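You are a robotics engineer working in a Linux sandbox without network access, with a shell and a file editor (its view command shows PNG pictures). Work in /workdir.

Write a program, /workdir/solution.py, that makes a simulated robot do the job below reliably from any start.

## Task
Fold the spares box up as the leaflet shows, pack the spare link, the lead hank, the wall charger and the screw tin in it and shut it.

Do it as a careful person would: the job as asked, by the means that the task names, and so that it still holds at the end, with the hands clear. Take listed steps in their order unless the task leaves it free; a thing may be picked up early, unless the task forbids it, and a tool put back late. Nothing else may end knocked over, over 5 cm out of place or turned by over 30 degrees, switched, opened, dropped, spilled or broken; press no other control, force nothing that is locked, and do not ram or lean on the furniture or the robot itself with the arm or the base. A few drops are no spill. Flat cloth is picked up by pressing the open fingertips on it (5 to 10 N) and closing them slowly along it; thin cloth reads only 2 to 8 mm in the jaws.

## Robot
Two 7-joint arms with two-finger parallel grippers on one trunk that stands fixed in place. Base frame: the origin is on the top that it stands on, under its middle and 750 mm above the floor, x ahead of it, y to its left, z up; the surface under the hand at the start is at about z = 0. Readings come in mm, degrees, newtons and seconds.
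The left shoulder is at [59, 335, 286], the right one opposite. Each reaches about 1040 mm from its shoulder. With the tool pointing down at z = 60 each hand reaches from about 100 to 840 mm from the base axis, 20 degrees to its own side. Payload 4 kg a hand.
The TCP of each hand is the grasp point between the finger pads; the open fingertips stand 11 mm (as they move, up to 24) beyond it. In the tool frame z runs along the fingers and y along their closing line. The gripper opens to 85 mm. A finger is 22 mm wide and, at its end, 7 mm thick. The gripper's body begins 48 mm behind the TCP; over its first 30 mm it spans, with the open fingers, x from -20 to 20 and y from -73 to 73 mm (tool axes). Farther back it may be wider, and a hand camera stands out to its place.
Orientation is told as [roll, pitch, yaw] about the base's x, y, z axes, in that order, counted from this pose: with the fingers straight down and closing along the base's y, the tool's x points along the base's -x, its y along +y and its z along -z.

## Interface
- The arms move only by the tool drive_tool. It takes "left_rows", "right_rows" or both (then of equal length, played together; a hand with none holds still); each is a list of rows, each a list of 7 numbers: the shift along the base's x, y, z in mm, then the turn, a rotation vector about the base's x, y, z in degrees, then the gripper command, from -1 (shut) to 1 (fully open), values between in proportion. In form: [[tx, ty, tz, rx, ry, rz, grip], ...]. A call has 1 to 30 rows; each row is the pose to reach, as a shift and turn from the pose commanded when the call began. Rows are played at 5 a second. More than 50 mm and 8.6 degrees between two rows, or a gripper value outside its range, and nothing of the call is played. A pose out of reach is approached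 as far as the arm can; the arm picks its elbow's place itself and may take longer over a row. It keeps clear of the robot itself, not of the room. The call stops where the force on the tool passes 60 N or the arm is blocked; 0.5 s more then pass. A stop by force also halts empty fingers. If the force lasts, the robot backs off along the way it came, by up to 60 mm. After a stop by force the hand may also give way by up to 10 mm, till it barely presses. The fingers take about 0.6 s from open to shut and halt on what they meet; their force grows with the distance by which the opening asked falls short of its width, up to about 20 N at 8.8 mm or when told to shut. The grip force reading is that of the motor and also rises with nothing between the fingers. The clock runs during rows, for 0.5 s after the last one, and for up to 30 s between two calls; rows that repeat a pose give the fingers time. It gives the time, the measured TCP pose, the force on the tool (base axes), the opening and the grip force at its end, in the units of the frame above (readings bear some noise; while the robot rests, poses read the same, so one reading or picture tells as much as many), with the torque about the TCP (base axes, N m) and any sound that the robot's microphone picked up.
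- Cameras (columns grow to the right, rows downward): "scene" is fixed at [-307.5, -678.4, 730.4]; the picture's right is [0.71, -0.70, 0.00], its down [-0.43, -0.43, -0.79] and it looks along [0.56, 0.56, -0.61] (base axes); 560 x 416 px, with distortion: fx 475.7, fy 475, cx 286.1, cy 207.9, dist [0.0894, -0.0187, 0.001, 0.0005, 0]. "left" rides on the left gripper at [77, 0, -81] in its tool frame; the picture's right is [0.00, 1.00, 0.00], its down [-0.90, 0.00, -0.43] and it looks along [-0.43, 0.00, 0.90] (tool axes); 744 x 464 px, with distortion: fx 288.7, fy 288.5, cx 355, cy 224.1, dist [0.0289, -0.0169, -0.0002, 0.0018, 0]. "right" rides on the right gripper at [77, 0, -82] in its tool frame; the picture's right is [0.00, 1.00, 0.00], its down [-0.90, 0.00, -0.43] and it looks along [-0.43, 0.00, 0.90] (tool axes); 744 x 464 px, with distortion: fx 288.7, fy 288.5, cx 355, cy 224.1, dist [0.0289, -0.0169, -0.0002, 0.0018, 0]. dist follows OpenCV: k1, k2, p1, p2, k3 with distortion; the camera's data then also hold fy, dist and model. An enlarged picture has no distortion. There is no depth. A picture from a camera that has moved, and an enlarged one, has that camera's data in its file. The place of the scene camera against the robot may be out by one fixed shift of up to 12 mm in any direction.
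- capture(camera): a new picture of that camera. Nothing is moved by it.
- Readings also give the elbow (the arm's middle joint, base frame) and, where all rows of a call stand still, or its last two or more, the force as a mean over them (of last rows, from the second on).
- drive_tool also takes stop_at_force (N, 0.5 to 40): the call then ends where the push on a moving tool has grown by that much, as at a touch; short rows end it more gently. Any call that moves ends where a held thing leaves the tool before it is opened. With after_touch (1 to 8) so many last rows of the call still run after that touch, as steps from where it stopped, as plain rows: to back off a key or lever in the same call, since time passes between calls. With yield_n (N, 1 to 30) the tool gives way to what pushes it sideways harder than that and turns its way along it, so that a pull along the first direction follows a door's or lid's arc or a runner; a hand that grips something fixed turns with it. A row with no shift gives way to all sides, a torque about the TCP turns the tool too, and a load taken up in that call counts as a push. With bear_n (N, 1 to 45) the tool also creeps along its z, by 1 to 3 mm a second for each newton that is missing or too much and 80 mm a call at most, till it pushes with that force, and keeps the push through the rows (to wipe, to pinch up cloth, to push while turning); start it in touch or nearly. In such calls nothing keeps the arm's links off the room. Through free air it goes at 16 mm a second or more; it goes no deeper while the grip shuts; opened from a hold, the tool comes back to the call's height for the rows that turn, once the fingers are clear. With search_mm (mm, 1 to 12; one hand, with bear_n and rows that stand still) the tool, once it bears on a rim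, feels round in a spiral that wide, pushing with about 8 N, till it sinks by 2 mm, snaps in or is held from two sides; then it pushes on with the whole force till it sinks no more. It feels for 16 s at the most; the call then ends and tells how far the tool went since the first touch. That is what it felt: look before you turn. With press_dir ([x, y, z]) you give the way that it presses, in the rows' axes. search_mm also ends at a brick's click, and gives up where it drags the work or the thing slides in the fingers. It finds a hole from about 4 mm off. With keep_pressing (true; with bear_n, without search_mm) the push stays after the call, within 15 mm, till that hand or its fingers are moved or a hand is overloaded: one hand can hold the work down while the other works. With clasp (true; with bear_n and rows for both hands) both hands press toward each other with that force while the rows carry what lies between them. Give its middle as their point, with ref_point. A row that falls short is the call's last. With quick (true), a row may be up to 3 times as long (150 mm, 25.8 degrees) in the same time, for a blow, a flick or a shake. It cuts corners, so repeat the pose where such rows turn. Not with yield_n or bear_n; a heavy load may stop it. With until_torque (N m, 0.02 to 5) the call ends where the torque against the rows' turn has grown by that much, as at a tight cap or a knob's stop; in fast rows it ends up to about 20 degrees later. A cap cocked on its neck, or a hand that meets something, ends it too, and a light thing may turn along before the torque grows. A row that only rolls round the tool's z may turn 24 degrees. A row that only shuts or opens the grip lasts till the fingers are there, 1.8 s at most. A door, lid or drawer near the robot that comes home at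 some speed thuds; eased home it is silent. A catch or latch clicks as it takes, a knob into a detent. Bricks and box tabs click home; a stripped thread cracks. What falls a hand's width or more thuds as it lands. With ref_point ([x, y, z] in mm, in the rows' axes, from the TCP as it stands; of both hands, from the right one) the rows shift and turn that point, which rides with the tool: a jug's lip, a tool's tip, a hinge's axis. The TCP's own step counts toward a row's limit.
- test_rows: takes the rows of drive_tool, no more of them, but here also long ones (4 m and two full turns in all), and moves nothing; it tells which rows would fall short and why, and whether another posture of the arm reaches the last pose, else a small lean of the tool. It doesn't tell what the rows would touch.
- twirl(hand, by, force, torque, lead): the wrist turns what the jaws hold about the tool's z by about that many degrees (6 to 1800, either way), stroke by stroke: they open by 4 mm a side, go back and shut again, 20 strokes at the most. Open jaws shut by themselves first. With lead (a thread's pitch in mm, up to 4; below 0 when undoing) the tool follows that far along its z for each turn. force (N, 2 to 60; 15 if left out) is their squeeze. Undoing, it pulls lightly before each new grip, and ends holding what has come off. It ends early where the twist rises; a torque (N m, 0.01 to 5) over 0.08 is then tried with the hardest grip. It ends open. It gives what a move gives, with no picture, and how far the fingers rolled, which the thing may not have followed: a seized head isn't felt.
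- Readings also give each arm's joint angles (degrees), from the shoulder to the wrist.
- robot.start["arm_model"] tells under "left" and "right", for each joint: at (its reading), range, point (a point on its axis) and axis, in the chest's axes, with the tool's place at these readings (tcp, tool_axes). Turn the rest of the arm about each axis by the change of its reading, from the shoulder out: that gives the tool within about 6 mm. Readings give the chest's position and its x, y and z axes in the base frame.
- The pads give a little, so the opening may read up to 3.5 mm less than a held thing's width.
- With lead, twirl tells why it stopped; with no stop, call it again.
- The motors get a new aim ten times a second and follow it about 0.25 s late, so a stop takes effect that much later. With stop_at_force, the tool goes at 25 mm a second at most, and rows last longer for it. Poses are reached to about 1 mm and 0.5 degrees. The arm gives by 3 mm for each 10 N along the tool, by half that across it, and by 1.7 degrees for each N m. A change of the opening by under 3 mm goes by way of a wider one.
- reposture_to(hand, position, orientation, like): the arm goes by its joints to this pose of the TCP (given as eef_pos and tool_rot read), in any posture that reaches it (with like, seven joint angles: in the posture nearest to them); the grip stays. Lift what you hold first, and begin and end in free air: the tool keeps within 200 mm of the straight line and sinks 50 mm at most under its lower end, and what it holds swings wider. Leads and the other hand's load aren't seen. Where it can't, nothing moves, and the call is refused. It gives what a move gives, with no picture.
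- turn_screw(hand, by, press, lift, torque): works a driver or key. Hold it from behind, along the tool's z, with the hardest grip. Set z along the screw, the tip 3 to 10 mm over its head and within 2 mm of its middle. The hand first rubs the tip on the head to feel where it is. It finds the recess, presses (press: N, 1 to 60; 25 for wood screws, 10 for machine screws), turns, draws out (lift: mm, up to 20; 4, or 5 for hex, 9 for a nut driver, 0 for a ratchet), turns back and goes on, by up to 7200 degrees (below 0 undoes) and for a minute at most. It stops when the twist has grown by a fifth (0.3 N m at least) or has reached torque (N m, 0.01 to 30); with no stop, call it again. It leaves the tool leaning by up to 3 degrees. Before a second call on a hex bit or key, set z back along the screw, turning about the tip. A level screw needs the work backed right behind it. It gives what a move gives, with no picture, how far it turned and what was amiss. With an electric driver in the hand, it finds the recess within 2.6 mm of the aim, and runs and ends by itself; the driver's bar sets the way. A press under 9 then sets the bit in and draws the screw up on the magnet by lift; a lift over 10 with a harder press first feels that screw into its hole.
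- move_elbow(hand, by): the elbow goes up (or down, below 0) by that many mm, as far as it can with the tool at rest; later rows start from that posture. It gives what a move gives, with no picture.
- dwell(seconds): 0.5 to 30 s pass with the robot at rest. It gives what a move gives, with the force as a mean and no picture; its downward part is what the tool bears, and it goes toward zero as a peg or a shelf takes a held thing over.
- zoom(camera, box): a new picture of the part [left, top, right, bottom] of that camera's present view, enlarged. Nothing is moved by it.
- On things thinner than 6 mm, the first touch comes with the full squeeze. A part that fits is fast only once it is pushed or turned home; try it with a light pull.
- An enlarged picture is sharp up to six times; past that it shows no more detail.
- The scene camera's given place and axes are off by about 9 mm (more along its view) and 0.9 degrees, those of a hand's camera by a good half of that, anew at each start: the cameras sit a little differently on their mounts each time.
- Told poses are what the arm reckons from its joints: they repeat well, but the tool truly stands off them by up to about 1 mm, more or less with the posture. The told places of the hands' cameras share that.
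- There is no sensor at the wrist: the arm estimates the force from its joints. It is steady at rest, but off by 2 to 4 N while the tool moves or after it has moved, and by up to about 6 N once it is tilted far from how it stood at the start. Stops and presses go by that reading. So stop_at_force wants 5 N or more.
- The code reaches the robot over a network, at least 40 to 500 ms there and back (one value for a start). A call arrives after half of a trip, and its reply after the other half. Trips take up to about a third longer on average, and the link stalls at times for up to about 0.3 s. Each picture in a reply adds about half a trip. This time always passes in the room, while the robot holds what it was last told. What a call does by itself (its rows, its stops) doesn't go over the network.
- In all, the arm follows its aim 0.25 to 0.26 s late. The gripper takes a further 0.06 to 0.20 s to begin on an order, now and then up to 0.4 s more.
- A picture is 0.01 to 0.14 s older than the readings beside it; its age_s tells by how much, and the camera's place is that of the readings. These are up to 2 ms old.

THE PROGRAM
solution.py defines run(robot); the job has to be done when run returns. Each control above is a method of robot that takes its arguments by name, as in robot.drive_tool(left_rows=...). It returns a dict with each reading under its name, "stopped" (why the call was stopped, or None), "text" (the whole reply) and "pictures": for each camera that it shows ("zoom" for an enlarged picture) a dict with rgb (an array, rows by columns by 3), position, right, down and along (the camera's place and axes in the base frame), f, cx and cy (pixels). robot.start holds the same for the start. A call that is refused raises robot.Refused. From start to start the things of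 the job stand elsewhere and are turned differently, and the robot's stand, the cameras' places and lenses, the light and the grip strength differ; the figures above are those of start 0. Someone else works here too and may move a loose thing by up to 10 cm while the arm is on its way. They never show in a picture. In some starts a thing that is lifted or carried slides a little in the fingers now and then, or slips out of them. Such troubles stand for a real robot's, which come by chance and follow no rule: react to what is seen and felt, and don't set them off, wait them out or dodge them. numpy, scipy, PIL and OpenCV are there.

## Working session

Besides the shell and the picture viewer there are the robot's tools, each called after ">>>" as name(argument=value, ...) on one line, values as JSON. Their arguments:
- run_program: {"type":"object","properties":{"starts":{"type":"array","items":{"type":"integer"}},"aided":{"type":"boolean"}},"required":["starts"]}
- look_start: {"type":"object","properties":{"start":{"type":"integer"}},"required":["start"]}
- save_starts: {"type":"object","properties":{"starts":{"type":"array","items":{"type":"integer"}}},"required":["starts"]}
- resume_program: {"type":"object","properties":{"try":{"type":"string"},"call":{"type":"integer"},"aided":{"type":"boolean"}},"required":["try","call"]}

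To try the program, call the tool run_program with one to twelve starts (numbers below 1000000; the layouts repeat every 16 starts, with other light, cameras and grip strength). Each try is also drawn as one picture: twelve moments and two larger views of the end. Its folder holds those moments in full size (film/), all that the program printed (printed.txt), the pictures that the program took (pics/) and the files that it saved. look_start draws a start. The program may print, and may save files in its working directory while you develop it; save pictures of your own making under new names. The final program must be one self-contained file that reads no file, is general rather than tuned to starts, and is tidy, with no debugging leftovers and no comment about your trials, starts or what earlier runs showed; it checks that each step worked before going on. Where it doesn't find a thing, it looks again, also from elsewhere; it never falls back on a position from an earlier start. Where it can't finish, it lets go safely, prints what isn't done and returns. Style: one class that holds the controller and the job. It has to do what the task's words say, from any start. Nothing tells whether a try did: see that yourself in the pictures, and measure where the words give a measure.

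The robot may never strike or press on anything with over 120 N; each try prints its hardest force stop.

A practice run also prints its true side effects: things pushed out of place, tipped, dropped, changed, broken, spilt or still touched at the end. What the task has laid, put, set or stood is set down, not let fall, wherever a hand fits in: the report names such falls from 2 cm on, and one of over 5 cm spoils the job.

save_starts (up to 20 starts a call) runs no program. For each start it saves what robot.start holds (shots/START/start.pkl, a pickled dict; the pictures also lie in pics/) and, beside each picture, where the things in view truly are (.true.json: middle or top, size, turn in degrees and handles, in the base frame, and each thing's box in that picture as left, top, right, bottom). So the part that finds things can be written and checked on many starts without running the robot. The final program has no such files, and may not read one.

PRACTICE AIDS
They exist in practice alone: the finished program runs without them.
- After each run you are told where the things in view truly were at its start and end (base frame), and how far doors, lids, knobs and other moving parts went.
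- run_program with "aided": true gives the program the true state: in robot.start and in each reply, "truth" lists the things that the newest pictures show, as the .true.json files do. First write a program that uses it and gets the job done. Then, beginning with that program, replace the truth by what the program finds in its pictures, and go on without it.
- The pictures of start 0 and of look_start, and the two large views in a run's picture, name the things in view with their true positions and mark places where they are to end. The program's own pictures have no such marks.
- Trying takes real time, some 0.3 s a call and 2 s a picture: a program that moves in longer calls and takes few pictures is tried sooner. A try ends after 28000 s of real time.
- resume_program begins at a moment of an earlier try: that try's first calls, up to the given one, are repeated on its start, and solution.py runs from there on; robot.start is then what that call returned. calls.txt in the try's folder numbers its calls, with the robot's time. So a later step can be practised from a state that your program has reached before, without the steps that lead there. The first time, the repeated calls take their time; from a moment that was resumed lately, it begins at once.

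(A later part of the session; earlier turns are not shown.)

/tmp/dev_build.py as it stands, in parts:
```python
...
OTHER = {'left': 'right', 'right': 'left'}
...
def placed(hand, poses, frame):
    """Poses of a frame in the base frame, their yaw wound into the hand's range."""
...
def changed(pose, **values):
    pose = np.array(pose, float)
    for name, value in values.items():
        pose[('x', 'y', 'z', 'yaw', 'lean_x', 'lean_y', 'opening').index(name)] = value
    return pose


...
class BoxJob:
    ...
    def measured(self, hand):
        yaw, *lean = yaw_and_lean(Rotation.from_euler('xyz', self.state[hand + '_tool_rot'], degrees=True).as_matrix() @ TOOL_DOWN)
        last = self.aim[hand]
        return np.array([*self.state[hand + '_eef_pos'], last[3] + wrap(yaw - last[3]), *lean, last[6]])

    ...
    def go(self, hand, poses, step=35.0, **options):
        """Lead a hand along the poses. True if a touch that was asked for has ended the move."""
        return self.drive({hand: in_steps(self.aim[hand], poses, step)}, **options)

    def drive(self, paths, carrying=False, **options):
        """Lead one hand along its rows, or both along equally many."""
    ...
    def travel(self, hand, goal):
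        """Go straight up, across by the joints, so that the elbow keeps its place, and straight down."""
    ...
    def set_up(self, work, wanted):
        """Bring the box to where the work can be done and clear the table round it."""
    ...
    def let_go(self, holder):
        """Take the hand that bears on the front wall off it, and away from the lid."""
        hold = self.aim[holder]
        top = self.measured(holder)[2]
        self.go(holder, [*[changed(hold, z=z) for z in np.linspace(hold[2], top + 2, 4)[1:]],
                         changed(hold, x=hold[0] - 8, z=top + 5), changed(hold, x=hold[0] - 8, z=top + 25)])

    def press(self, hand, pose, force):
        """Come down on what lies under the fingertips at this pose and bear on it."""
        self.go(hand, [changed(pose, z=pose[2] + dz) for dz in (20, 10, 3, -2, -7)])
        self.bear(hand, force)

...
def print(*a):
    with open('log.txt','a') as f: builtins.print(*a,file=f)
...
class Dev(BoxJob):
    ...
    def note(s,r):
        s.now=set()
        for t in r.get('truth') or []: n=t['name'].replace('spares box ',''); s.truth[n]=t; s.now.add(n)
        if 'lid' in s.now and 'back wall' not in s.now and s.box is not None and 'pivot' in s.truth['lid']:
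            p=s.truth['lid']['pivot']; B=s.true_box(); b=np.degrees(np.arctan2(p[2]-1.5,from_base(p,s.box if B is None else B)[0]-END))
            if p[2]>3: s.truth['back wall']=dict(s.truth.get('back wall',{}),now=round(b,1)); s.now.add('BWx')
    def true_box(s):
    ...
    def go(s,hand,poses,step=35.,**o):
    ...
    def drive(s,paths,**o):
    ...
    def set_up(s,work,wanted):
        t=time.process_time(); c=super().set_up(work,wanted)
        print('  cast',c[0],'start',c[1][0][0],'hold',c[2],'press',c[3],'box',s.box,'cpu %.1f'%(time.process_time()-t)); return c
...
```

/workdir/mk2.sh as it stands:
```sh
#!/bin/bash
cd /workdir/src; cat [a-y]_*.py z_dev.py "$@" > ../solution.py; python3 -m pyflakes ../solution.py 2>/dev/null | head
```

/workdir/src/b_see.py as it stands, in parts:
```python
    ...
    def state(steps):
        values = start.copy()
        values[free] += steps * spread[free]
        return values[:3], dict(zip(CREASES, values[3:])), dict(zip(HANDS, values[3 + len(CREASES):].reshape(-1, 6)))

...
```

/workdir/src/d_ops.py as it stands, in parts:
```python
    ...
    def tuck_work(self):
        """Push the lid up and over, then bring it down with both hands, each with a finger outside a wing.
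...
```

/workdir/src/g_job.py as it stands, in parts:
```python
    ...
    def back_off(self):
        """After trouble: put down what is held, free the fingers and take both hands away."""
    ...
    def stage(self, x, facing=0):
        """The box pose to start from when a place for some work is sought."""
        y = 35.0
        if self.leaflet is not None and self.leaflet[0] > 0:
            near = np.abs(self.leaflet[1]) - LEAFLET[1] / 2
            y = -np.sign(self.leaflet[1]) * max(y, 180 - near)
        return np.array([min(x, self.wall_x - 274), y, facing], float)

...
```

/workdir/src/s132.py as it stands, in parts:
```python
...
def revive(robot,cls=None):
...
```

>>> resume_program(try="094_start132", call=471, aided=true)

```text
start 132: the program ran to its end; ended at 1181 s after 24 calls; force stops 0; side effects: none; picture: runs/096_start132/film.png
truly, at the start (base frame, mm): spares box middle [197.0, -7.0, 2.0], turned -102.0 degrees; lead hank middle [154.0, 215.0, 11.0], turned -15.0 degrees; screw tin middle [186.0, -190.0, 9.0], turned -91.0 degrees; box leaflet middle [357.0, -409.0, 133.0], turned -82.0 degrees; spares box left lid wing middle [384.0, 61.0, 2.0], turned to 0.0 degrees (shut 90.0, open 0.0); spares box left back ear middle [304.0, 88.0, 2.0], turned to 0.0 degrees (shut 90.0, open 0.0); spares box right lid wing middle [340.0, -146.0, 2.0], turned to 0.0 degrees (shut 90.0, open 0.0); spares box lid middle [360.0, -42.0, 2.0], turned to -0.0 degrees (shut 90.0, open 0.0); spares box lid flap middle [434.0, -58.0, 2.0], turned to 0.0 degrees (shut 90.0, open 0.0); spares box right back ear middle [256.0, -138.0, 2.0], turned to 0.0 degrees (shut 90.0, open 0.0); spares box left side middle [221.0,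 106.0, 2.0], turned to 0.0 degrees (shut 90.0, open 0.0); spares box back wall middle [281.0, -25.0, 2.0], turned to -0.0 degrees (shut 90.0, open 0.0); spares box right side middle [173.0, -120.0, 2.0], turned to 0.0 degrees (shut 90.0, open 0.0); spares box left front ear middle [136.0, 124.0, 2.0], turned to 0.0 degrees (shut 90.0, open 0.0)
truly, at the end (base frame, mm): spares box middle [198.0, 32.0, 2.0], turned -90.0 degrees; spares box left lid wing middle [199.0, 125.0, 46.0], turned to 86.5 degrees (shut 90.0, open 0.0); spares box right lid wing middle [198.0, -61.0, 46.0], turned to 86.5 degrees (shut 90.0, open 0.0); spares box lid middle [205.0, 32.0, 59.0], turned to 71.1 degrees (shut 90.0, open 0.0); spares box left side middle [198.0, 129.0, 21.0], turned to 89.3 degrees (shut 90.0, open 0.0); spares box lid flap middle [142.0, 32.0, 64.0], turned to 90.8 degrees (shut 90.0, open 0.0); spares box right side middle [197.0, -65.0, 21.0], turned to 89.4 degrees (shut 90.0, open 0.0); spares box wall top middle [134.0, 32.0, 39.0], turned to 92.5 degrees (shut 90.0, open 0.0); spares box right back ear middle [260.0, -43.0, 21.0], turned to 90.1 degrees (shut 90.0, open 0.0); spares box back wall middle [264.0, 32.0, 21.0], turned to 90.6 degrees (shut 90.0, open 0.0); spares box inner wall middle [138.0, 32.0, 21.0], turned to 86.5 degrees (shut 90.0, open 0.0); spares box front wall middle [131.0, 32.0, 21.0], turned to 89.2 degrees (shut 90.0, open 0.0); box leaflet middle [357.0, -409.0, 133.0], turned -82.0 degrees
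truly, parts that move: spares box left lid wing turns from 90 (shut) to 0 (open) degrees: 0 at the start, 0 to 98.5 on the way, 86.5 at the end; spares box left back ear turns from 90 (shut) to 0 (open) degrees: 0 at the start, 0 to 90.1 on the way, 90.1 at the end; spares box right lid wing turns from 90 (shut) to 0 (open) degrees: 0 at the start, 0 to 90.7 on the way, 86.5 at the end; spares box lid turns from 90 (shut) to 0 (open) degrees: -0 at the start, -0 to 71.1 on the way, 71.1 at the end; spares box lid flap turns from 90 (shut) to 0 (open) degrees: 0 at the start, 0 to 90.9 on the way, 90.8 at the end; spares box right back ear turns from 90 (shut) to 0 (open) degrees: 0 at the start, 0 to 90.1 on the way, 90.1 at the end; spares box left side turns from 90 (shut) to 0 (open) degrees: 0 at the start, 0 to 89.4 on the way, 89.3 at the end; spares box back wall turns from 90 (shut) to 0 (open) degrees: -0 at the start, -0 to 90.7 on the way, 90.6 at the end
```

```bash
cd /workdir; cat runs/096_start132/log.txt | cut -c1-220; cat runs/096_start132/calls.txt | tail -32 | tr '\n' ';'
```

```text
  cast right start [221.9 -78.8  62.7   0.    0.    0.   63.5] hold [-70.6  60.   65.    0.   -6.    0.    0. ] press None box [205.5  32.8  -0. ] cpu 0.0
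1138 l swing True [210. 190. 330.   0.] -> [134.9  92.8 205.   -0.   -6.    0. ] dt 3.7 e [-0.1  0.5 -0.2  0.1  0.  -0.3] dq [-16.   1. -16.  -1.  -0.   0.   0.]
1139 l p(-71,60,165) e(-0,-0,-0) F(-2,-0,-1) w0 g29   >> BW=34 SL=89 SR=90 WL=47 WR=45 eLB=90 eRB=90 flap=91 h1=89 h2=92 h3=86 box[205.   32.6   0.1]
       l p[134.6  92.8 164.8] F[-2.  -0.4 -0.6] r p[ 210.2 -190.2  330.1] F[ 1.1 -0.4  0.2] [64.5, 5.0, -16.1, 133.0, 11.0, 42.2, 91.1] [80.0, 301.0, 705.2]
1141 l p(-71,60,64) e(-0,0,6) F(-2,3,18) w0 g26   >> 
       l p[134.8  93.1  63.9] F[-1.6  3.3 18.3] r p[ 210.2 -190.2  330.1] F[1. 0. 0.] [75.2, 22.6, -5.8, 142.5, 30.8, 16.4, 69.5] [106.0, 176.0, 674.9]
1142 l p(-71,60,64) e(-0,0,11) F(-1,5,35) w0 g27   >> 
       l p[134.6  93.1  63.6] F[-1.   4.9 35. ] r p[ 210.2 -190.2  330.2] F[1. 0. 0.] [76.0, 22.6, -5.2, 142.6, 31.3, 16.2, 68.8] [104.0, 174.9, 675.0]
1145 r swing True [ 210. -190.  330.   -0.] -> [427.3 -46.  205.   -0.    0.    0. ] dt 2.6 e [ 0.7  0.2 -0.4 -0.1  0.2  0.2] dq [-0.  1. -1. -1.  1.  1. -0.]
1147 r p(222,-79,63) e(0,-0,-0) F(-1,0,0) w63 g0   >> 
       l p[134.6  92.9  63.6] F[-1.1  5.1 34.7] r p[427.6 -46.1  62.7] F[-1.   0.3  0.5] [76.0, 22.6, -5.2, 142.6, 31.4, 16.1, 68.8] [104.0, 174.9, 675.0]
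1153 r p(19,-82,122) e(1,-0,0) F(3,1,2) w64 g0   >> BW=91 lid=37
       l p[134.5  92.4  63.7] F[-1.6  5.1 33.4] r p[224.1 -49.4 122.1] F[3.2 1.3 2.4] [76.0, 22.6, -5.3, 142.6, 31.4, 16.1, 68.9] [104.0, 174.9, 675.0]
1155 l p(-78,60,89) e(0,-1,0) F(-1,1,-2) w0 g29   >>  box[202.6  31.7  -0.9]
       l p[127.1  92.2  88.8] F[-1.2  0.9 -2.5] r p[223.5 -49.  122.5] F[2.5 0.6 2. ] [71.5, 17.7, -12.2, 140.8, 25.5, 23.2, 73.2] [105.1, 212.2, 686.9]
1158 l p(18,82,122) e(0,-0,0) F(1,-1,1) w64 g1   >> 
       l p[223.2 114.  122.4] F[ 0.9 -1.2  1.1] r p[223.1 -49.1 122. ] F[1.6 0.9 1.2] [37.0, 22.6, 2.0, 124.2, -20.7, 50.0, 141.2] [192.0, 236.9, 674.1]
1161 l p(15,79,124) F(-3,6,0) r p(16,-79,125) F(0,-7,2)  [] >> WL=94 WR=91 lid=36 [196.6  32.3  -0.3]
1164 l p(-9,80,96) F(-2,6,2) r p(-9,-81,97) F(0,-5,0)  [] >> WL=98 lid=59 [199.   32.7  -0.6]
1166 l p(-6,83,95) F(-2,-2,-1) r p(-5,-83,95) F(2,0,1)  [] >> WL=86 WR=86 lid=58 [198.   32.3   0. ]
1167 l p(-4,80,79) F(-3,-0,1) r p(-3,-81,79) F(0,0,2)  [] >> lid=71 [197.6  31.8  -0.2]
1170 l p(-5,81,119) F(-1,-1,-2) r p(-5,-81,119) F(0,-0,-1)  [] >>  [197.6  31.8  -0.2]
1172 r p(-4,-81,205) e(0,-0,-0) F(1,-0,0) w0 g29   >>  box[197.7  31.9  -0.1]
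       l p[200.8 113.1 119.1] F[-1.1 -0.2 -1. ] r p[201.4 -48.4 204.7] F[ 1.2 -0.3  0.1] [42.9, 17.3, -0.7, 131.0, -16.8, 40.3, 145.7] [155.1, 248.9, 687.9]
1175 r swing True [200.9 -48.  205.   -4.3] -> [ 210. -190.  330.   -0.   12.   -0.] dt 2.8 e [ 0.   0.  -0.1  0.1 -0.2 -0.1] dq [-0. -0.  0.  0.  0. -0.  0.]
1178 l p(-4,81,205) e(0,0,-0) F(-0,-2,-2) w0 g29   >> 
       l p[201.1 112.9 204.9] F[-0.2 -1.6 -1.8] r p[ 210.1 -189.9  329.7] F[0.5 0.4 1.2] [42.8, 6.2, -0.8, 122.8, -12.8, 58.7, 139.3] [96.9, 303.2, 703.8]
1180 l swing True [201.  112.7 205.    4.3] -> [210. 190. 330.   0.  12.   0.] dt 2.4 e [ 0.5  0.2 -0.1 -0.2  0.1  0.1] dq [ 4. -0.  4.  0.  0.  0.  0.]
  seen [198.1  32.2  -0.4] err [ 0.5  0.4 -0.2] q 0.95 h1=90/89 h2=90/92 h3=90/86 BW=91/91 lid=70/71 flap=92/91 SL=90/89 eLB=90/90 WL=87/86 SR=90/89 eRB=90/90 WR=86/86
464 1124.3 s drive_tool;465 1126.8 s drive_tool;466 1130.3 s reposture_to;467 1133.0 s reposture_to;468 1133.2 s capture;469 1133.6 s capture;470 1133.9 s zoom;471 1134.2 s zoom;472 1137.9 s reposture_to;473 1139.0 s drive_tool;474 1139.2 s capture;475 1141.4 s drive_tool;476 1142.3 s drive_tool;477 1144.9 s reposture_to;478 1147.2 s drive_tool;479 1151.9 s drive_tool;480 1153.3 s drive_tool;481 1155.0 s drive_tool;482 1158.3 s drive_tool;483 1160.9 s drive_tool;484 1163.8 s drive_tool;485 1165.7 s drive_tool;486 1167.4 s drive_tool;487 1170.2 s drive_tool;488 1172.3 s drive_tool;489 1175.1 s reposture_to;490 1177.6 s drive_tool;491 1180.0 s reposture_to;492 1180.2 s capture;493 1180.5 s capture;494 1180.8 s zoom;495 1181.2 s zoom;
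```

```bash
cd /workdir; cat > src/t12.py <<'E'
def run(robot):
    c=revive(robot); c.verbose=False
    work=c.tuck_work()
    hand,strokes,hold,_=c.set_up(work,c.stage(215)); holder=OTHER[hand]
    rng=np.random.default_rng(1)
    c.travel(holder,placed(holder,changed(hold,z=hold[2]+25),c.box))
    c.travel(hand,placed(hand,strokes[0][0],c.box))
    st=np.array(strokes[0])
    c.press(holder,placed(holder,hold,c.box),34)
    c.go(hand,placed(hand,st[:16],c.box)); c.let_go(holder)
    for k in range(20):
        c.note(c.robot.capture(camera='scene')); b=c.true_box()
        if b is not None: c.box=b
        if c.box[0]<160: break
        off=np.array([rng.uniform(-2,2),rng.uniform(-2,2),0,0,0,0,0])
        try:
            c.press(holder,placed(holder,hold+off,c.box),34)
            box,anchor=c.box,c.measured(holder)[:2]
            c.go(hand,placed(hand,st[15:],c.box))
            F=c.state[holder+'_wrist_force']
            c.let_go(holder)
            print(k,'off',off[:2],'F',F,'box',box)
        except Trouble as t:
            print(k,'TROUBLE off',off[:2],t); print(c.state['text']); c.robot.capture(camera='right'); c.robot.capture(camera='left')
            c.go(holder,[changed(c.aim[holder],z=90)])
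        c.go(hand,placed(hand,st[21:14:-1],c.box))
    c.back_off()
E
./mk2.sh s132.py t12.py; python3 -c "import solution"
```

```text
(no output)
```

>>> resume_program(try="094_start132", call=471, aided=true)

```text
start 132: the program ran to its end; ended at 1181 s after 22 calls; force stops 0; side effects: none; picture: runs/097_start132/film.png
truly, at the start (base frame, mm): spares box middle [197.0, -7.0, 2.0], turned -102.0 degrees; lead hank middle [154.0, 215.0, 11.0], turned -15.0 degrees; screw tin middle [186.0, -190.0, 9.0], turned -91.0 degrees; box leaflet middle [357.0, -409.0, 133.0], turned -82.0 degrees; spares box left lid wing middle [384.0, 61.0, 2.0], turned to 0.0 degrees (shut 90.0, open 0.0); spares box left back ear middle [304.0, 88.0, 2.0], turned to 0.0 degrees (shut 90.0, open 0.0); spares box right lid wing middle [340.0, -146.0, 2.0], turned to 0.0 degrees (shut 90.0, open 0.0); spares box lid middle [360.0, -42.0, 2.0], turned to -0.0 degrees (shut 90.0, open 0.0); spares box lid flap middle [434.0, -58.0, 2.0], turned to 0.0 degrees (shut 90.0, open 0.0); spares box right back ear middle [256.0, -138.0, 2.0], turned to 0.0 degrees (shut 90.0, open 0.0); spares box left side middle [221.0, 106.0, 2.0], turned to 0.0 degrees (shut 90.0, open 0.0); spares box back wall middle [281.0, -25.0, 2.0], turned to -0.0 degrees (shut 90.0, open 0.0); spares box right side middle [173.0, -120.0, 2.0], turned to 0.0 degrees (shut 90.0, open 0.0); spares box left front ear middle [136.0, 124.0, 2.0], turned to 0.0 degrees (shut 90.0, open 0.0)
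truly, at the end (base frame, mm): spares box middle [133.0, 56.0, 2.0], turned -100.0 degrees; spare link middle [161.0, 23.0, 11.0], turned 79.0 degrees; spares box inside top [135.0, 56.0, 3.0], turned -100.0 degrees; lead hank middle [142.0, 109.0, 14.0], turned -11.0 degrees; wall charger middle [112.0, 7.0, 14.0], turned 81.0 degrees; screw tin middle [119.0, 60.0, 12.0], turned -102.0 degrees; spares box left lid wing middle [288.0, 131.0, 74.0], turned to 46.8 degrees (shut 90.0, open 0.0); spares box right lid wing middle [252.0, -70.0, 73.0], turned to 44.8 degrees (shut 90.0, open 0.0); spares box lid flap middle [312.0, 23.0, 114.0], turned to 90.8 degrees (shut 90.0, open 0.0); spares box lid middle [275.0, 30.0, 64.0], turned to 1.1 degrees (shut 90.0, open 0.0); spares box left side middle [150.0, 151.0, 21.0], turned to 89.4 degrees (shut 90.0, open 0.0); spares box left back ear middle [209.0, 118.0, 21.0], turned to 90.0 degrees (shut 90.0, open 0.0); spares box wall top middle [70.0, 67.0, 39.0], turned to 92.4 degrees (shut 90.0, open 0.0); spares box back wall middle [213.0, 41.0, 13.0], turned to 38.3 degrees (shut 90.0, open 0.0); spares box right back ear middle [181.0, -29.0, 20.0], turned to 90.0 degrees (shut 90.0, open 0.0); spares box right side middle [115.0, -39.0, 21.0], turned to 89.6 degrees (shut 90.0, open 0.0)
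truly, parts that move: spares box left lid wing turns from 90 (shut) to 0 (open) degrees: 0 at the start, 0 to 46.8 on the way, 46.8 at the end; spares box left back ear turns from 90 (shut) to 0 (open) degrees: 0 at the start, 0 to 90 on the way, 90 at the end; spares box right lid wing turns from 90 (shut) to 0 (open) degrees: 0 at the start, 0 to 44.8 on the way, 44.8 at the end; spares box lid turns from 90 (shut) to 0 (open) degrees: -0 at the start, -0 to 8.1 on the way, 1.1 at the end; spares box lid flap turns from 90 (shut) to 0 (open) degrees: 0 at the start, 0 to 90.9 on the way, 90.8 at the end; spares box right back ear turns from 90 (shut) to 0 (open) degrees: 0 at the start, 0 to 90 on the way, 90 at the end; spares box left side turns from 90 (shut) to 0 (open) degrees: 0 at the start, 0 to 89.4 on the way, 89.4 at the end; spares box back wall turns from 90 (shut) to 0 (open) degrees: -0 at the start, -0 to 70.8 on the way, 38.3 at the end
```

```bash
cd /workdir; cat runs/097_start132/log.txt | cut -c1-220 | head -70; cp src_bak12/final_v3.py solution.py
```

```text
  cast right start [221.9 -78.8  62.7   0.    0.    0.   63.5] hold [-70.6  60.   65.    0.   -6.    0.    0. ] press None box [205.5  32.8  -0. ] cpu 0.0
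1138 l swing True [210. 190. 330.   0.] -> [134.9  92.8 205.   -0.   -6.    0. ] dt 3.7 e [-0.1  0.5 -0.2  0.1  0.  -0.3] dq [-16.   1. -16.  -1.  -0.   0.   0.]
1142 r swing True [ 210. -190.  330.   -0.] -> [427.3 -46.  205.   -0.    0.    0. ] dt 2.5 e [ 1.1  0.4 -0.2  0.   0.3  0.2] dq [-0.  1. -1. -2.  1.  1. -0.]
0 TROUBLE off [0.  1.8] an arm cannot reach its pose
time: 1157.6
left_eef_pos: [104.2, 110.5, 68.3]
left_tool_rot: [0.3, -5.9, -8.5]
left_wrist_force: [-2.1, 1.4, -0.4]
left_wrist_torque: [-0.32, -0.25, 0.08]
left_gripper_width: 0.0
left_grip_force: 28.6
left_joint angles: [35.5, 56.4, -85.9, 144.9, 73.2, 66.7, 13.4]
left_elbow: [348.9, 138.0, 524.0]
left hand out of reach, approached as far as the arm can: row 5 (row 5: joint 4 at its end (1 is at the shoulder); short by 6.0 mm and 0.0 degrees)
right_eef_pos: [271.3, -45.5, 145.4]
right_tool_rot: [-7.6, 12.4, -10.2]
right_wrist_force: [1.7, 0.8, 0.0]
right_wrist_torque: [-0.01, 0.24, 0.08]
right_gripper_width: 63.3
right_grip_force: 0.0
right_joint angles: [25.2, 31.5, -32.7, 105.0, 9.7, 60.4, 109.4]
right_elbow: [259.0, -244.0, 646.0]
left joints allow a turn about the tool's z of: [170.0, -210.0]
chest position: [-0.1, -0.2, 285.8]
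chest axes: [[1.0, 0.0, 0.0], [0.0, 1.0, 0.0], [0.0, 0.0, 1.0]]
time: 1161.8
left_eef_pos: [104.2, 110.9, 90.4]
left_tool_rot: [0.3, -5.9, -8.5]
left_wrist_force: [-1.7, 0.9, -1.2]
left_wrist_torque: [-0.24, -0.12, -0.05]
left_gripper_width: 0.0
left_grip_force: 28.8
left_joint angles: [32.5, 53.4, -90.5, 143.3, 67.4, 67.4, 18.0]
left_elbow: [348.1, 161.0, 542.0]
right_eef_pos: [219.0, -46.2, 145.3]
right_tool_rot: [-7.6, 12.4, -18.5]
right_wrist_force: [1.1, -0.1, -1.1]
right_wrist_torque: [-0.24, 0.25, -0.01]
right_gripper_width: 63.3
right_grip_force: 0.1
right_joint angles: [27.2, 27.5, -33.9, 112.4, 5.6, 54.7, 99.4]
right_elbow: [233.1, -248.9, 661.0]
right joints allow a turn about the tool's z of: [340.0, -150.0]
chest position: [-0.1, -0.2, 285.8]
chest axes: [[1.0, 0.0, 0.0], [0.0, 1.0, 0.0], [0.0, 0.0, 1.0]]
1172 l swing True [104.2 110.5 205.   -8.5] -> [104.2 110.5 240.   -8.5  -5.9   0.6] dt 6.0 e [ 0.  -0.2 -0.1  0.1 -0.1  0. ] dq [ 0.  0.  0. -0.  0.  0. -0.]
1176 l swing True [104.2 110.5 240.   -8.5] -> [210. 190. 330.   0.  12.   0.] dt 3.4 e [-0.1  0.1  0.1 -0.1  0.   0.1] dq [ 1. -0.  1. -0.  0.  0.  0.]
1179 r swing True [219.  -46.2 205.  -17.7] -> [ 210. -190.  330.   -0.   12.   -0.] dt 3.2 e [ 0.4 -0.5  0.1 -0.2 -0.  -0.1] dq [-0. -0.  0. -0. -0.  0.  0.]
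```

```bash
cd /workdir; cat > src/t12.py <<'E'
def run(robot):
    c=revive(robot); c.verbose=False
    work=c.tuck_work()
    hand,strokes,hold,_=c.set_up(work,c.stage(215)); holder=OTHER[hand]
    rng=np.random.default_rng(1); B=c.box.copy()
    c.travel(holder,placed(holder,changed(hold,z=hold[2]+25),c.box))
    c.travel(hand,placed(hand,strokes[0][0],c.box))
    st=np.array(strokes[0])
    c.press(holder,placed(holder,hold,c.box),34)
    c.go(hand,placed(hand,st,c.box)); c.let_go(holder)
    for k in range(24):
        c.note(c.robot.capture(camera='left')); b=c.true_box()
        if b is not None: c.box=b
        if c.box[0]<180: print('slid',c.box); break
        off=np.array([rng.uniform(-2,2),rng.uniform(-2,2),0,0,0,0,0])
        try:
            c.press(holder,placed(holder,hold+off,c.box),34)
            box=c.box; z=c.aim[holder][2]
            c.drive({holder:np.linspace(c.aim[holder],changed(placed(holder,hold+off,B),z=z),5)[1:],hand:np.linspace(c.aim[hand],placed(hand,st[-1],B),5)[1:]})
            c.box=B
            F=c.state[holder+'_wrist_force']
            c.let_go(holder)
            print(k,'off',off[:2],'F',F,'box',box,c.state[hand+'_wrist_force'])
        except Trouble as t:
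            print(k,'TROUBLE off',off[:2],t); print(c.state['text']); c.robot.capture(camera='right'); c.robot.capture(camera='left')
            c.go(holder,[changed(c.aim[holder],z=90)])
    c.back_off()
E
./mk2.sh s132.py t12.py; python3 -c "import solution"
```

```text
(no output)
```

>>> resume_program(try="094_start132", call=471, aided=true)

```text
start 132: the program ran to its end; ended at 1319 s after 138 calls; force stops 1, the hardest at 60 N; side effects: none; picture: runs/098_start132/film.png
truly, at the start (base frame, mm): spares box middle [197.0, -7.0, 2.0], turned -102.0 degrees; lead hank middle [154.0, 215.0, 11.0], turned -15.0 degrees; screw tin middle [186.0, -190.0, 9.0], turned -91.0 degrees; box leaflet middle [357.0, -409.0, 133.0], turned -82.0 degrees; spares box left lid wing middle [384.0, 61.0, 2.0], turned to 0.0 degrees (shut 90.0, open 0.0); spares box left back ear middle [304.0, 88.0, 2.0], turned to 0.0 degrees (shut 90.0, open 0.0); spares box right lid wing middle [340.0, -146.0, 2.0], turned to 0.0 degrees (shut 90.0, open 0.0); spares box lid middle [360.0, -42.0, 2.0], turned to -0.0 degrees (shut 90.0, open 0.0); spares box lid flap middle [434.0, -58.0, 2.0], turned to 0.0 degrees (shut 90.0, open 0.0); spares box right back ear middle [256.0, -138.0, 2.0], turned to 0.0 degrees (shut 90.0, open 0.0); spares box left side middle [221.0, 106.0, 2.0], turned to 0.0 degrees (shut 90.0, open 0.0); spares box back wall middle [281.0, -25.0, 2.0], turned to -0.0 degrees (shut 90.0, open 0.0); spares box right side middle [173.0, -120.0, 2.0], turned to 0.0 degrees (shut 90.0, open 0.0); spares box left front ear middle [136.0, 124.0, 2.0], turned to 0.0 degrees (shut 90.0, open 0.0)
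truly, at the end (base frame, mm): spares box middle [175.0, 36.0, 2.0], turned -100.0 degrees; spare link middle [208.0, 3.0, 11.0], turned 81.0 degrees; spares box inside top [176.0, 36.0, 3.0], turned -100.0 degrees; lead hank middle [186.0, 88.0, 14.0], turned -10.0 degrees; wall charger middle [157.0, -13.0, 14.0], turned 81.0 degrees; screw tin middle [164.0, 39.0, 12.0], turned -101.0 degrees; spares box left lid wing middle [300.0, 118.0, 92.0], turned to 46.6 degrees (shut 90.0, open 0.0); spares box right lid wing middle [266.0, -83.0, 92.0], turned to 44.7 degrees (shut 90.0, open 0.0); spares box lid flap middle [304.0, 14.0, 147.0], turned to 90.7 degrees (shut 90.0, open 0.0); spares box lid middle [291.0, 16.0, 85.0], turned to 17.3 degrees (shut 90.0, open 0.0); spares box left side middle [191.0, 132.0, 21.0], turned to 89.2 degrees (shut 90.0, open 0.0); spares box left back ear middle [250.0, 99.0, 21.0], turned to 90.0 degrees (shut 90.0, open 0.0); spares box wall top middle [112.0, 47.0, 40.0], turned to 87.8 degrees (shut 90.0, open 0.0); spares box right side middle [158.0, -59.0, 21.0], turned to 89.4 degrees (shut 90.0, open 0.0); spares box right back ear middle [224.0, -48.0, 21.0], turned to 90.0 degrees (shut 90.0, open 0.0); spares box inner wall middle [116.0, 46.0, 21.0], turned to 91.1 degrees (shut 90.0, open 0.0)
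truly, parts that move: spares box left lid wing turns from 90 (shut) to 0 (open) degrees: 0 at the start, 0 to 46.8 on the way, 46.6 at the end; spares box left back ear turns from 90 (shut) to 0 (open) degrees: 0 at the start, 0 to 90 on the way, 90 at the end; spares box right lid wing turns from 90 (shut) to 0 (open) degrees: 0 at the start, 0 to 44.8 on the way, 44.7 at the end; spares box lid turns from 90 (shut) to 0 (open) degrees: -0 at the start, -0 to 37.2 on the way, 17.3 at the end; spares box lid flap turns from 90 (shut) to 0 (open) degrees: 0 at the start, 0 to 90.9 on the way, 90.7 at the end; spares box right back ear turns from 90 (shut) to 0 (open) degrees: 0 at the start, 0 to 90.1 on the way, 90 at the end; spares box left side turns from 90 (shut) to 0 (open) degrees: 0 at the start, 0 to 89.4 on the way, 89.2 at the end; spares box back wall turns from 90 (shut) to 0 (open) degrees: -0 at the start, -0 to 47.7 on the way, 47.7 at the end
```

```bash
cd /workdir; cat runs/098_start132/log.txt | cut -c1-220 | head -70; cp src_bak12/final_v3.py solution.py
```

```text
  cast right start [221.9 -78.8  62.7   0.    0.    0.   63.5] hold [-70.6  60.   65.    0.   -6.    0.    0. ] press None box [205.5  32.8  -0. ] cpu 0.0
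1138 l swing True [210. 190. 330.   0.] -> [134.9  92.8 205.   -0.   -6.    0. ] dt 3.7 e [-0.1  0.5 -0.2  0.1  0.  -0.3] dq [-16.   1. -16.  -1.  -0.   0.   0.]
1142 r swing True [ 210. -190.  330.   -0.] -> [427.3 -46.  205.   -0.    0.    0. ] dt 2.5 e [ 1.1  0.4 -0.2  0.   0.3  0.2] dq [-0.  1. -1. -2.  1.  1. -0.]
1159 l p(-70,61,64) F(-3,4,33) r p(23,-80,122) F(2,1,2)  [] >> h1=91 lid=36 [202.4  31.3  -1.5]
0 off [0.  1.8] F [-2.8, 4.3, 33.3] box [202.4  31.3  -1.5] [2.4, 0.8, 1.7]
1165 l p(-71,61,63) F(-4,2,36) r p(23,-80,122) F(2,1,1)  [] >>  [202.4  31.1  -1.5]
1 off [-1.4  1.8] F [-3.9, 2.3, 35.8] box [202.4  31.3  -1.5] [2.5, 0.6, 1.4]
1172 l p(-71,59,64) F(-2,6,35) r p(23,-80,122) F(3,0,2)  [] >>  [202.4  30.8  -1.6]
2 off [-0.8 -0.3] F [-2.2, 6.0, 35.4] box [202.4  31.1  -1.5] [2.3, 0.6, 1.3]
1178 l p(-68,60,64) F(-4,5,35) r p(23,-80,122) F(2,1,1)  [] >> BW=90 [201.6  30.8  -1.6]
3 off [ 1.3 -0.4] F [-4.3, 4.9, 35.3] box [201.6  31.1  -1.5] [2.3, 0.3, 1.5]
1185 l p(-69,58,64) F(-5,5,35) r p(24,-79,121) F(3,0,1)  [] >>  [201.6  30.8  -1.6]
4 TROUBLE off [ 0.2 -1.9] stopped in row 4 (left hand): the force on the tool passed its limit at 60 N (the readings are from after the stop); the commanded pose is now the measured one
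time: 1186.0
left_eef_pos: [134.3, 91.0, 65.1]
left_tool_rot: [-0.3, -6.1, -0.2]
left_wrist_force: [-1.5, 0.2, -0.9]
left_wrist_torque: [-0.18, 0.01, -0.02]
left_gripper_width: 0.0
left_grip_force: 28.7
left_joint angles: [73.4, 22.4, -8.2, 142.4, 33.1, 16.8, 67.4]
left_elbow: [111.1, 178.9, 675.1]
right_eef_pos: [222.9, -49.1, 121.5]
right_tool_rot: [-3.3, 20.8, -20.1]
right_wrist_force: [2.1, 0.3, 1.7]
right_wrist_torque: [-0.07, 0.27, 0.32]
right_gripper_width: 63.3
right_grip_force: 0.1
right_joint angles: [17.7, 31.9, -36.0, 115.7, -0.5, 47.9, 109.9]
right_elbow: [271.0, -270.1, 644.9]
left joints allow a turn about the tool's z of: [150.0, -360.0]
chest position: [-0.1, -0.2, 285.8]
chest axes: [[1.0, 0.0, 0.0], [0.0, 1.0, 0.0], [0.0, 0.0, 1.0]]
stops so far: 1, the hardest at 60 N
stopped in row 4 (left hand): the force on the tool passed its limit at 60 N (the readings are from after the stop); the commanded pose is now the measured one
1192 l p(-69,59,64) F(-5,4,38) r p(25,-79,122) F(3,0,1)  [] >> h2=92 h3=88 [200.6  30.6  -2.1]
5 off [1.  0.2] F [-4.9, 3.9, 37.8] box [200.9  30.7  -1.8] [1.6, 0.2, 1.4]
1198 l p(-70,60,64) F(-6,4,38) r p(27,-79,122) F(2,-0,2)  [] >> lid=34 [199.9  30.6  -2.3]
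6 off [-0.7  1.2] F [-6.3, 3.7, 37.5] box [199.9  30.6  -2.3] [1.8, -0.2, 1.9]
1204 l p(-70,59,64) F(-6,5,37) r p(27,-79,122) F(3,-0,1)  [] >>  [199.9  30.6  -2.3]
7 off [-0.8 -0.2] F [-6.1, 5.4, 36.9] box [199.9  30.8  -2.4] [2.1, -0.1, 2.2]
1210 l p(-71,58,63) F(-8,4,37) r p(28,-78,122) F(2,-0,2)  [] >> BW=91 [199.4  30.7  -2.7]
8 off [-1.5 -0.4] F [-8.5, 4.3, 37.3] box [199.4  30.7  -2.7] [1.9, -0.6, 2.3]
1217 l p(-70,58,64) F(-5,6,37) r p(28,-78,122) F(3,-0,1)  [] >>  [199.1  30.4  -3. ]
9 off [-1.2 -1. ] F [-5.3, 5.7, 37.3] box [199.4  30.7  -2.7] [2.2, -0.2, 1.9]
1223 l p(-69,58,64) F(-6,5,35) r p(29,-78,122) F(2,-0,2)  [] >> BW=90 h2=91 h3=88 lid=34 [198.6  30.3  -3.2]
10 off [ 1.  -0.9] F [-6.4, 5.1, 35.3] box [198.6  30.3  -3.2] [2.5, -0.4, 1.8]
1230 l p(-70,62,64) F(-4,6,35) r p(30,-78,122) F(3,0,1)  [] >>  [198.6  30.3  -3.2]
11 off [-0.1  1.9] F [-4.3, 5.8, 35.3] box [198.6  30.3  -3.2] [1.9, 0.3, 2.0]
1236 l p(-68,60,64) F(-9,6,36) r p(31,-77,122) F(3,0,1)  [] >>  [197.9  30.2  -3.5]
12 off [1.8 0.9] F [-9.4, 5.9, 36.3] box [197.9  30.2  -3.5] [2.0, 0.5, 1.7]
1242 l p(-69,58,64) F(-12,6,37) r p(31,-78,122) F(2,0,2)  [] >> BW=91 lid=32 [197.4  30.4  -3.9]
13 off [ 0.2 -0.9] F [-11.5, 6.0, 37.3] box [197.1  30.4  -3.6] [2.1, -0.3, 1.7]
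1248 l p(-71,61,63) F(-7,7,35) r p(32,-77,122) F(2,-0,1)  [] >>  [197.4  29.9  -3.8]
14 off [-1.4  1.9] F [-6.7, 7.3, 35.3] box [197.4  30.4  -3.9] [1.9, 0.2, 1.7]
1254 l p(-70,57,64) F(-9,5,35) r p(32,-77,122) F(2,-0,2)  [] >> h2=90 h3=90 [197.1  30.   -4.2]
15 off [ 0.1 -1.5] F [-8.6, 5.2, 35.2] box [196.9  30.   -4.2] [1.8, -0.2, 1.7]
1260 l p(-69,60,64) F(-7,7,37) r p(32,-77,122) F(2,-0,1)  [] >>  [196.9  30.   -4.2]
16 off [0.5 1.1] F [-6.7, 6.9, 36.6] box [196.9  30.   -4.2] [1.7, -0.2, 1.3]
1267 l p(-69,61,64) F(-10,7,37) r p(33,-77,122) F(2,-0,1)  [] >> BW=90 [196.6  30.   -4.4]
17 off [0.5 1.7] F [-9.7, 7.0, 36.8] box [196.3  30.   -4.4] [1.6, -0.6, 1.4]
1273 l p(-72,59,63) F(-10,8,40) r p(33,-77,122) F(2,-1,1)  [] >> BW=91 [196.3  30.   -4.4]
18 off [-1.8  0.1] F [-9.7, 8.2, 40.4] box [196.3  30.   -4.4] [1.7, -0.4, 1.1]
1279 l p(-69,57,64) F(-9,6,37) r p(33,-77,122) F(2,-1,1)  [] >> lid=31 [196.3  30.   -4.4]
19 off [-0.2 -1.8] F [-8.7, 5.8, 37.2] box [196.3  30.   -4.4] [0.9, -0.5, 1.4]
1286 l p(-69,60,64) F(-11,7,40) r p(34,-76,122) F(2,-0,1)  [] >> h2=89 h3=90 [195.8  29.9  -4.7]
20 off [0.6 1.4] F [-11.0, 6.7, 40.4] box [195.8  29.9  -4.7] [1.6, -0.4, 1.2]
1292 l p(-69,58,64) F(-10,7,38) r p(34,-76,122) F(2,-1,1)  [] >>  [195.8  29.9  -4.7]
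21 off [ 0.4 -1. ] F [-10.4, 6.8, 37.9] box [195.8  29.9  -4.7] [1.6, -0.3, 1.2]
1298 l p(-68,59,64) F(-11,8,39) r p(35,-76,122) F(2,-1,1)  [] >>  [195.3  29.8  -4.9]
```

```bash
cd /workdir; for d in src_bak7 src_bak8 src_bak9 src_bak10 src_bak11; do echo "== $d"; grep -h -A9 "def let_go" $d/*.py | head -12; grep -h -A7 "def join_in" $d/*.py | head -9; done; echo; grep -h -A8 "def let_go\|def join_in" final_v1.py; grep -h "force on the tool" runs/0[89]*/printed.txt | cut -c1-110 | sort | uniq -c; grep -l "force on the tool" runs/0[789]*/printed.txt runs/0[6789]*/log.txt 2>/dev/null
```

```text
== src_bak7
    def let_go(self, holder):
        """Take the hand that bears on the front wall off it, and away from the lid."""
        hold = self.aim[holder]
        top = self.measured(holder)[2]
        self.go(holder, [*[changed(hold, z=z) for z in np.linspace(hold[2], top + 2, 4)[1:]],
                         changed(hold, x=hold[0] - 8, z=top + 5), changed(hold, x=hold[0] - 8, z=top + 25)])

    def press(self, hand, pose, force):
        """Come down on what lies under the fingertips at this pose and bear on it."""
        self.go(hand, [changed(pose, z=pose[2] + dz) for dz in (20, 10, 3, -2, -7)])
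    def join_in(self, holder, strokes):
        """The hand that held the box down goes to the lid, and both make their strokes together."""
        first = placed(holder, strokes[holder][0], self.box)
        self.let_go(holder)
        self.go(holder, [changed(self.aim[holder], z=self.height), changed(first[0], z=self.height), *first])
        for k in range(1, len(strokes[holder])):
            if self.drive({hand: placed(hand, strokes[hand][k], self.box) for hand in HANDS}, stop_at_force=25):
                raise Trouble('the wings have met the sides')
== src_bak8
    def let_go(self, holder):
        """Take the hand that bears on the front wall off it, and away from the lid."""
        hold = self.aim[holder]
        top = self.measured(holder)[2]
        self.go(holder, [*[changed(hold, z=z) for z in np.linspace(hold[2], top + 2, 4)[1:]],
                         changed(hold, x=hold[0] - 8, z=top + 5), changed(hold, x=hold[0] - 8, z=top + 25)])

    def press(self, hand, pose, force):
        """Come down on what lies under the fingertips at this pose and bear on it."""
        self.go(hand, [changed(pose, z=pose[2] + dz) for dz in (20, 10, 3, -2, -7)])
    def join_in(self, holder, strokes):
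        """The hand that held the box down goes to the lid, and both make their strokes together."""
        first = placed(holder, strokes[holder][0], self.box)
        self.let_go(holder)
        self.go(holder, [changed(self.aim[holder], z=self.height), changed(first[0], z=self.height), *first])
        for k in range(1, len(strokes[holder])):
            if self.drive({hand: placed(hand, strokes[hand][k], self.box) for hand in HANDS}, stop_at_force=25):
                raise Trouble('the wings have met the sides')
== src_bak9
    def let_go(self, holder):
        """Take the hand that bears on the front wall off it, and away from the lid."""
        hold = self.aim[holder]
        top = self.measured(holder)[2]
        self.go(holder, [*[changed(hold, z=z) for z in np.linspace(hold[2], top + 2, 4)[1:]],
                         changed(hold, x=hold[0] - 8, z=top + 5), changed(hold, x=hold[0] - 8, z=top + 25)])

    def press(self, hand, pose, force):
        """Come down on what lies under the fingertips at this pose and bear on it."""
        self.go(hand, [changed(pose, z=pose[2] + dz) for dz in (20, 10, 3, -2, -7)])
    def join_in(self, holder, strokes):
        """The hand that held the box down goes to the lid, and both make their strokes together."""
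        first = placed(holder, strokes[holder][0], self.box)
        self.let_go(holder)
        self.go(holder, [changed(self.aim[holder], z=self.height), changed(first[0], z=self.height), *first])
        for k in range(1, len(strokes[holder])):
            if self.drive({hand: placed(hand, strokes[hand][k], self.box) for hand in HANDS}, stop_at_force=25):
                raise Trouble('the wings have met the sides')
== src_bak10
    def let_go(self, holder):
        """Take the hand that bears on the front wall off it, and away from the lid."""
        hold = self.aim[holder]
        top = self.measured(holder)[2]
        self.go(holder, [*[changed(hold, z=z) for z in np.linspace(hold[2], top + 2, 4)[1:]],
                         changed(hold, x=hold[0] - 8, z=top + 5), changed(hold, x=hold[0] - 8, z=top + 25)])

    def press(self, hand, pose, force):
        """Come down on what lies under the fingertips at this pose and bear on it."""
        self.go(hand, [changed(pose, z=pose[2] + dz) for dz in (20, 10, 3, -2, -7)])
    def join_in(self, holder, strokes):
        """The hand that held the box down goes to the lid, and both make their strokes together."""
        first = placed(holder, strokes[holder][0], self.box)
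        self.let_go(holder)
        self.go(holder, [changed(self.aim[holder], z=self.height), changed(first[0], z=self.height), *first])
        for k in range(1, len(strokes[holder])):
            if self.drive({hand: placed(hand, strokes[hand][k], self.box) for hand in HANDS}, stop_at_force=25):
                raise Trouble('the wings have met the sides')
== src_bak11
    def let_go(self, holder):
        """Take the hand that bears on the front wall off it, and away from the lid."""
        hold = self.aim[holder]
        top = self.measured(holder)[2]
        self.go(holder, [*[changed(hold, z=z) for z in np.linspace(hold[2], top + 2, 4)[1:]],
                         changed(hold, x=hold[0] - 8, z=top + 5), changed(hold, x=hold[0] - 8, z=top + 25)])

    def press(self, hand, pose, force):
        """Come down on what lies under the fingertips at this pose and bear on it."""
        self.go(hand, [changed(pose, z=pose[2] + dz) for dz in (20, 10, 3, -2, -7)])
    def join_in(self, holder, strokes):
        """The hand that held the box down goes to the lid, and both make their strokes together."""
        first = placed(holder, strokes[holder][0], self.box)
        self.let_go(holder)
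        self.go(holder, [changed(self.aim[holder], z=self.height), changed(first[0], z=self.height), *first])
        for k in range(1, len(strokes[holder])):
            if self.drive({hand: placed(hand, strokes[hand][k], self.box) for hand in HANDS}, stop_at_force=25):
                raise Trouble('the wings have met the sides')

    def let_go(self, holder):
        """Take the hand that bears on the front wall off it, and away from the lid."""
        hold = self.aim[holder]
        top = self.measured(holder)[2]
        self.go(holder, [*[changed(hold, z=z) for z in np.linspace(hold[2], top + 2, 4)[1:]],
                         changed(hold, x=hold[0] - 8, z=top + 5), changed(hold, x=hold[0] - 8, z=top + 25)])

    def press(self, hand, pose, force):
        """Come down on what lies under the fingertips at this pose and bear on it."""
--
    def join_in(self, holder, strokes):
        """The hand that held the box down goes to the lid, and both make their strokes together."""
        first = placed(holder, strokes[holder][0], self.box)
        self.let_go(holder)
        self.go(holder, [changed(self.aim[holder], z=self.height), changed(first[0], z=self.height), *first])
        for k in range(1, len(strokes[holder])):
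            if self.drive({hand: placed(hand, strokes[hand][k], self.box) for hand in HANDS}, stop_at_force=25):
                raise Trouble('the wings have met the sides')

      1 While trying to fold the front wall: stopped in row 1 (right hand): the force on the tool passed its limit at 
      1 While trying to fold the front wall: stopped in row 2 (left hand): the force on the tool passed its limit at 6
      1 While trying to fold the right back ear: stopped in row 15 (left hand): the force on the tool passed its limit
      1 While trying to shut the lid: stopped in row 4 (left hand): the force on the tool passed its limit at 60 N (th
      1 While trying to shut the lid: stopped in row 4 (right hand): the force on the tool passed its limit at 60 N (t
      1 While trying to shut the lid: stopped in row 5 (left hand): the force on the tool passed its limit at 63 N (th
      1 While trying to shut the lid: stopped in row 5 (left hand): the force on the tool passed its limit at 64 N (th
runs/081_start74/printed.txt
runs/082_start65/printed.txt
runs/089_start81/printed.txt
runs/090_start94/printed.txt
runs/091_start103/printed.txt
runs/094_start132/printed.txt
runs/061_start0/log.txt
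runs/061_start1/log.txt
runs/061_start2/log.txt
runs/061_start5/log.txt
runs/063_start2/log.txt
runs/065_start6/log.txt
runs/066_start14/log.txt
runs/067_start0/log.txt
runs/067_start1/log.txt
runs/067_start10/log.txt
runs/067_start14/log.txt
runs/067_start3/log.txt
runs/067_start4/log.txt
runs/074_start21/log.txt
runs/074_start28/log.txt
runs/074_start29/log.txt
runs/076_start35/log.txt
runs/076_start36/log.txt
runs/080_start49/log.txt
runs/080_start53/log.txt
runs/080_start60/log.txt
runs/088_start1022/log.txt
runs/088_start1049/log.txt
runs/088_start1079/log.txt
runs/088_start1091/log.txt
runs/098_start132/log.txt
```

```bash
cd /workdir; cat > src/t12.py <<'E'
def run(robot):
    c=revive(robot); c.verbose=False
    work=c.tuck_work()
    hand,strokes,hold,_=c.set_up(work,c.stage(215)); holder=OTHER[hand]
    rng=np.random.default_rng(2); B=c.box.copy()
    c.travel(holder,placed(holder,changed(hold,z=hold[2]+25),c.box))
    c.travel(hand,placed(hand,strokes[0][0],c.box))
    st=np.array(strokes[0])
    c.press(holder,placed(holder,hold,c.box),34)
    c.go(hand,placed(hand,st,c.box)); c.let_go(holder)
    for k in range(72):
        b=c.true_box()
        if b is None: c.note(c.robot.capture(camera='left')); b=c.true_box()
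        if b is not None: c.box=b
        if c.box[0]<170: print('slid',c.box); break
        off=np.array([rng.uniform(-1.5,1.5),rng.uniform(-2,2),0,0,0,0,0])
        try:
            h=placed(holder,hold+off,c.box); box=c.box
            c.go(holder,[changed(h,z=h[2]+dz) for dz in (10,3,-2,-7,-12)])
            if abs(c.box[2])>4 or c.box[0]<192:
                G=B+[5,0,3]; z=c.aim[holder][2]
                c.drive({holder:np.linspace(c.aim[holder],changed(placed(holder,hold+off,G),z=z),7)[1:],hand:np.linspace(c.aim[hand],placed(hand,st[-1],G),7)[1:]})
                b=c.true_box(); c.box=G if b is None else b
            c.go(hand,[placed(hand,st[-1],c.box)])
            F=c.state[holder+'_wrist_force']; P=c.state[hand+'_wrist_force']
            if k%2: c.let_go(holder)
            else: c.go(holder,[changed(c.aim[holder],z=c.aim[holder][2]+34)])
            print(k,'slow' if k%2 else 'quick','off',off[:2],'F',F,P,'box',box)
        except Trouble as t:
            print(k,'slow' if k%2 else 'quick','TROUBLE off',off[:2],t,c.state['left_eef_pos'])
            c.go(holder,[changed(c.aim[holder],z=90)])
    c.back_off()
E
./mk2.sh s132.py t12.py; python3 -c "import solution"
```

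```text
(no output)
```

>>> resume_program(try="094_start132", call=471, aided=true)

```text
start 132: the program ran to its end; ended at 1619 s after 302 calls; force stops 2, the hardest at 60 N; side effects: none; picture: runs/099_start132/film.png
truly, at the start (base frame, mm): spares box middle [197.0, -7.0, 2.0], turned -102.0 degrees; lead hank middle [154.0, 215.0, 11.0], turned -15.0 degrees; screw tin middle [186.0, -190.0, 9.0], turned -91.0 degrees; box leaflet middle [357.0, -409.0, 133.0], turned -82.0 degrees; spares box left lid wing middle [384.0, 61.0, 2.0], turned to 0.0 degrees (shut 90.0, open 0.0); spares box left back ear middle [304.0, 88.0, 2.0], turned to 0.0 degrees (shut 90.0, open 0.0); spares box right lid wing middle [340.0, -146.0, 2.0], turned to 0.0 degrees (shut 90.0, open 0.0); spares box lid middle [360.0, -42.0, 2.0], turned to -0.0 degrees (shut 90.0, open 0.0); spares box lid flap middle [434.0, -58.0, 2.0], turned to 0.0 degrees (shut 90.0, open 0.0); spares box right back ear middle [256.0, -138.0, 2.0], turned to 0.0 degrees (shut 90.0, open 0.0); spares box left side middle [221.0, 106.0, 2.0], turned to 0.0 degrees (shut 90.0, open 0.0); spares box back wall middle [281.0, -25.0, 2.0], turned to -0.0 degrees (shut 90.0, open 0.0); spares box right side middle [173.0, -120.0, 2.0], turned to 0.0 degrees (shut 90.0, open 0.0); spares box left front ear middle [136.0, 124.0, 2.0], turned to 0.0 degrees (shut 90.0, open 0.0)
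truly, at the end (base frame, mm): spares box middle [174.0, 28.0, 2.0], turned -107.0 degrees; spare link middle [206.0, -9.0, 11.0], turned 75.0 degrees; spares box inside top [176.0, 27.0, 3.0], turned -107.0 degrees; lead hank middle [193.0, 78.0, 14.0], turned -18.0 degrees; wall charger middle [154.0, -19.0, 14.0], turned 74.0 degrees; screw tin middle [165.0, 32.0, 12.0], turned -108.0 degrees; spares box right lid wing middle [247.0, -101.0, 93.0], turned to 45.0 degrees (shut 90.0, open 0.0); spares box lid flap middle [295.0, -9.0, 149.0], turned to 90.4 degrees (shut 90.0, open 0.0); spares box left lid wing middle [307.0, 93.0, 93.0], turned to 46.4 degrees (shut 90.0, open 0.0); spares box lid middle [285.0, -6.0, 87.0], turned to 19.3 degrees (shut 90.0, open 0.0); spares box left side middle [203.0, 121.0, 21.0], turned to 88.8 degrees (shut 90.0, open 0.0); spares box left back ear middle [257.0, 81.0, 21.0], turned to 90.1 degrees (shut 90.0, open 0.0); spares box right back ear middle [213.0, -62.0, 21.0], turned to 90.0 degrees (shut 90.0, open 0.0); spares box wall top middle [114.0, 47.0, 40.0], turned to 84.0 degrees (shut 90.0, open 0.0); spares box right side middle [146.0, -65.0, 21.0], turned to 89.0 degrees (shut 90.0, open 0.0); spares box inner wall middle [117.0, 46.0, 22.0], turned to 94.9 degrees (shut 90.0, open 0.0)
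truly, parts that move: spares box left lid wing turns from 90 (shut) to 0 (open) degrees: 0 at the start, 0 to 46.8 on the way, 46.4 at the end; spares box left back ear turns from 90 (shut) to 0 (open) degrees: 0 at the start, 0 to 90.1 on the way, 90.1 at the end; spares box right lid wing turns from 90 (shut) to 0 (open) degrees: 0 at the start, 0 to 48.6 on the way, 45 at the end; spares box lid turns from 90 (shut) to 0 (open) degrees: -0 at the start, -0 to 39.1 on the way, 19.3 at the end; spares box lid flap turns from 90 (shut) to 0 (open) degrees: 0 at the start, 0 to 90.9 on the way, 90.4 at the end; spares box right back ear turns from 90 (shut) to 0 (open) degrees: 0 at the start, 0 to 90.1 on the way, 90 at the end; spares box left side turns from 90 (shut) to 0 (open) degrees: 0 at the start, 0 to 89.5 on the way, 88.8 at the end; spares box back wall turns from 90 (shut) to 0 (open) degrees: -0 at the start, -0 to 48 on the way, 48 at the end
```

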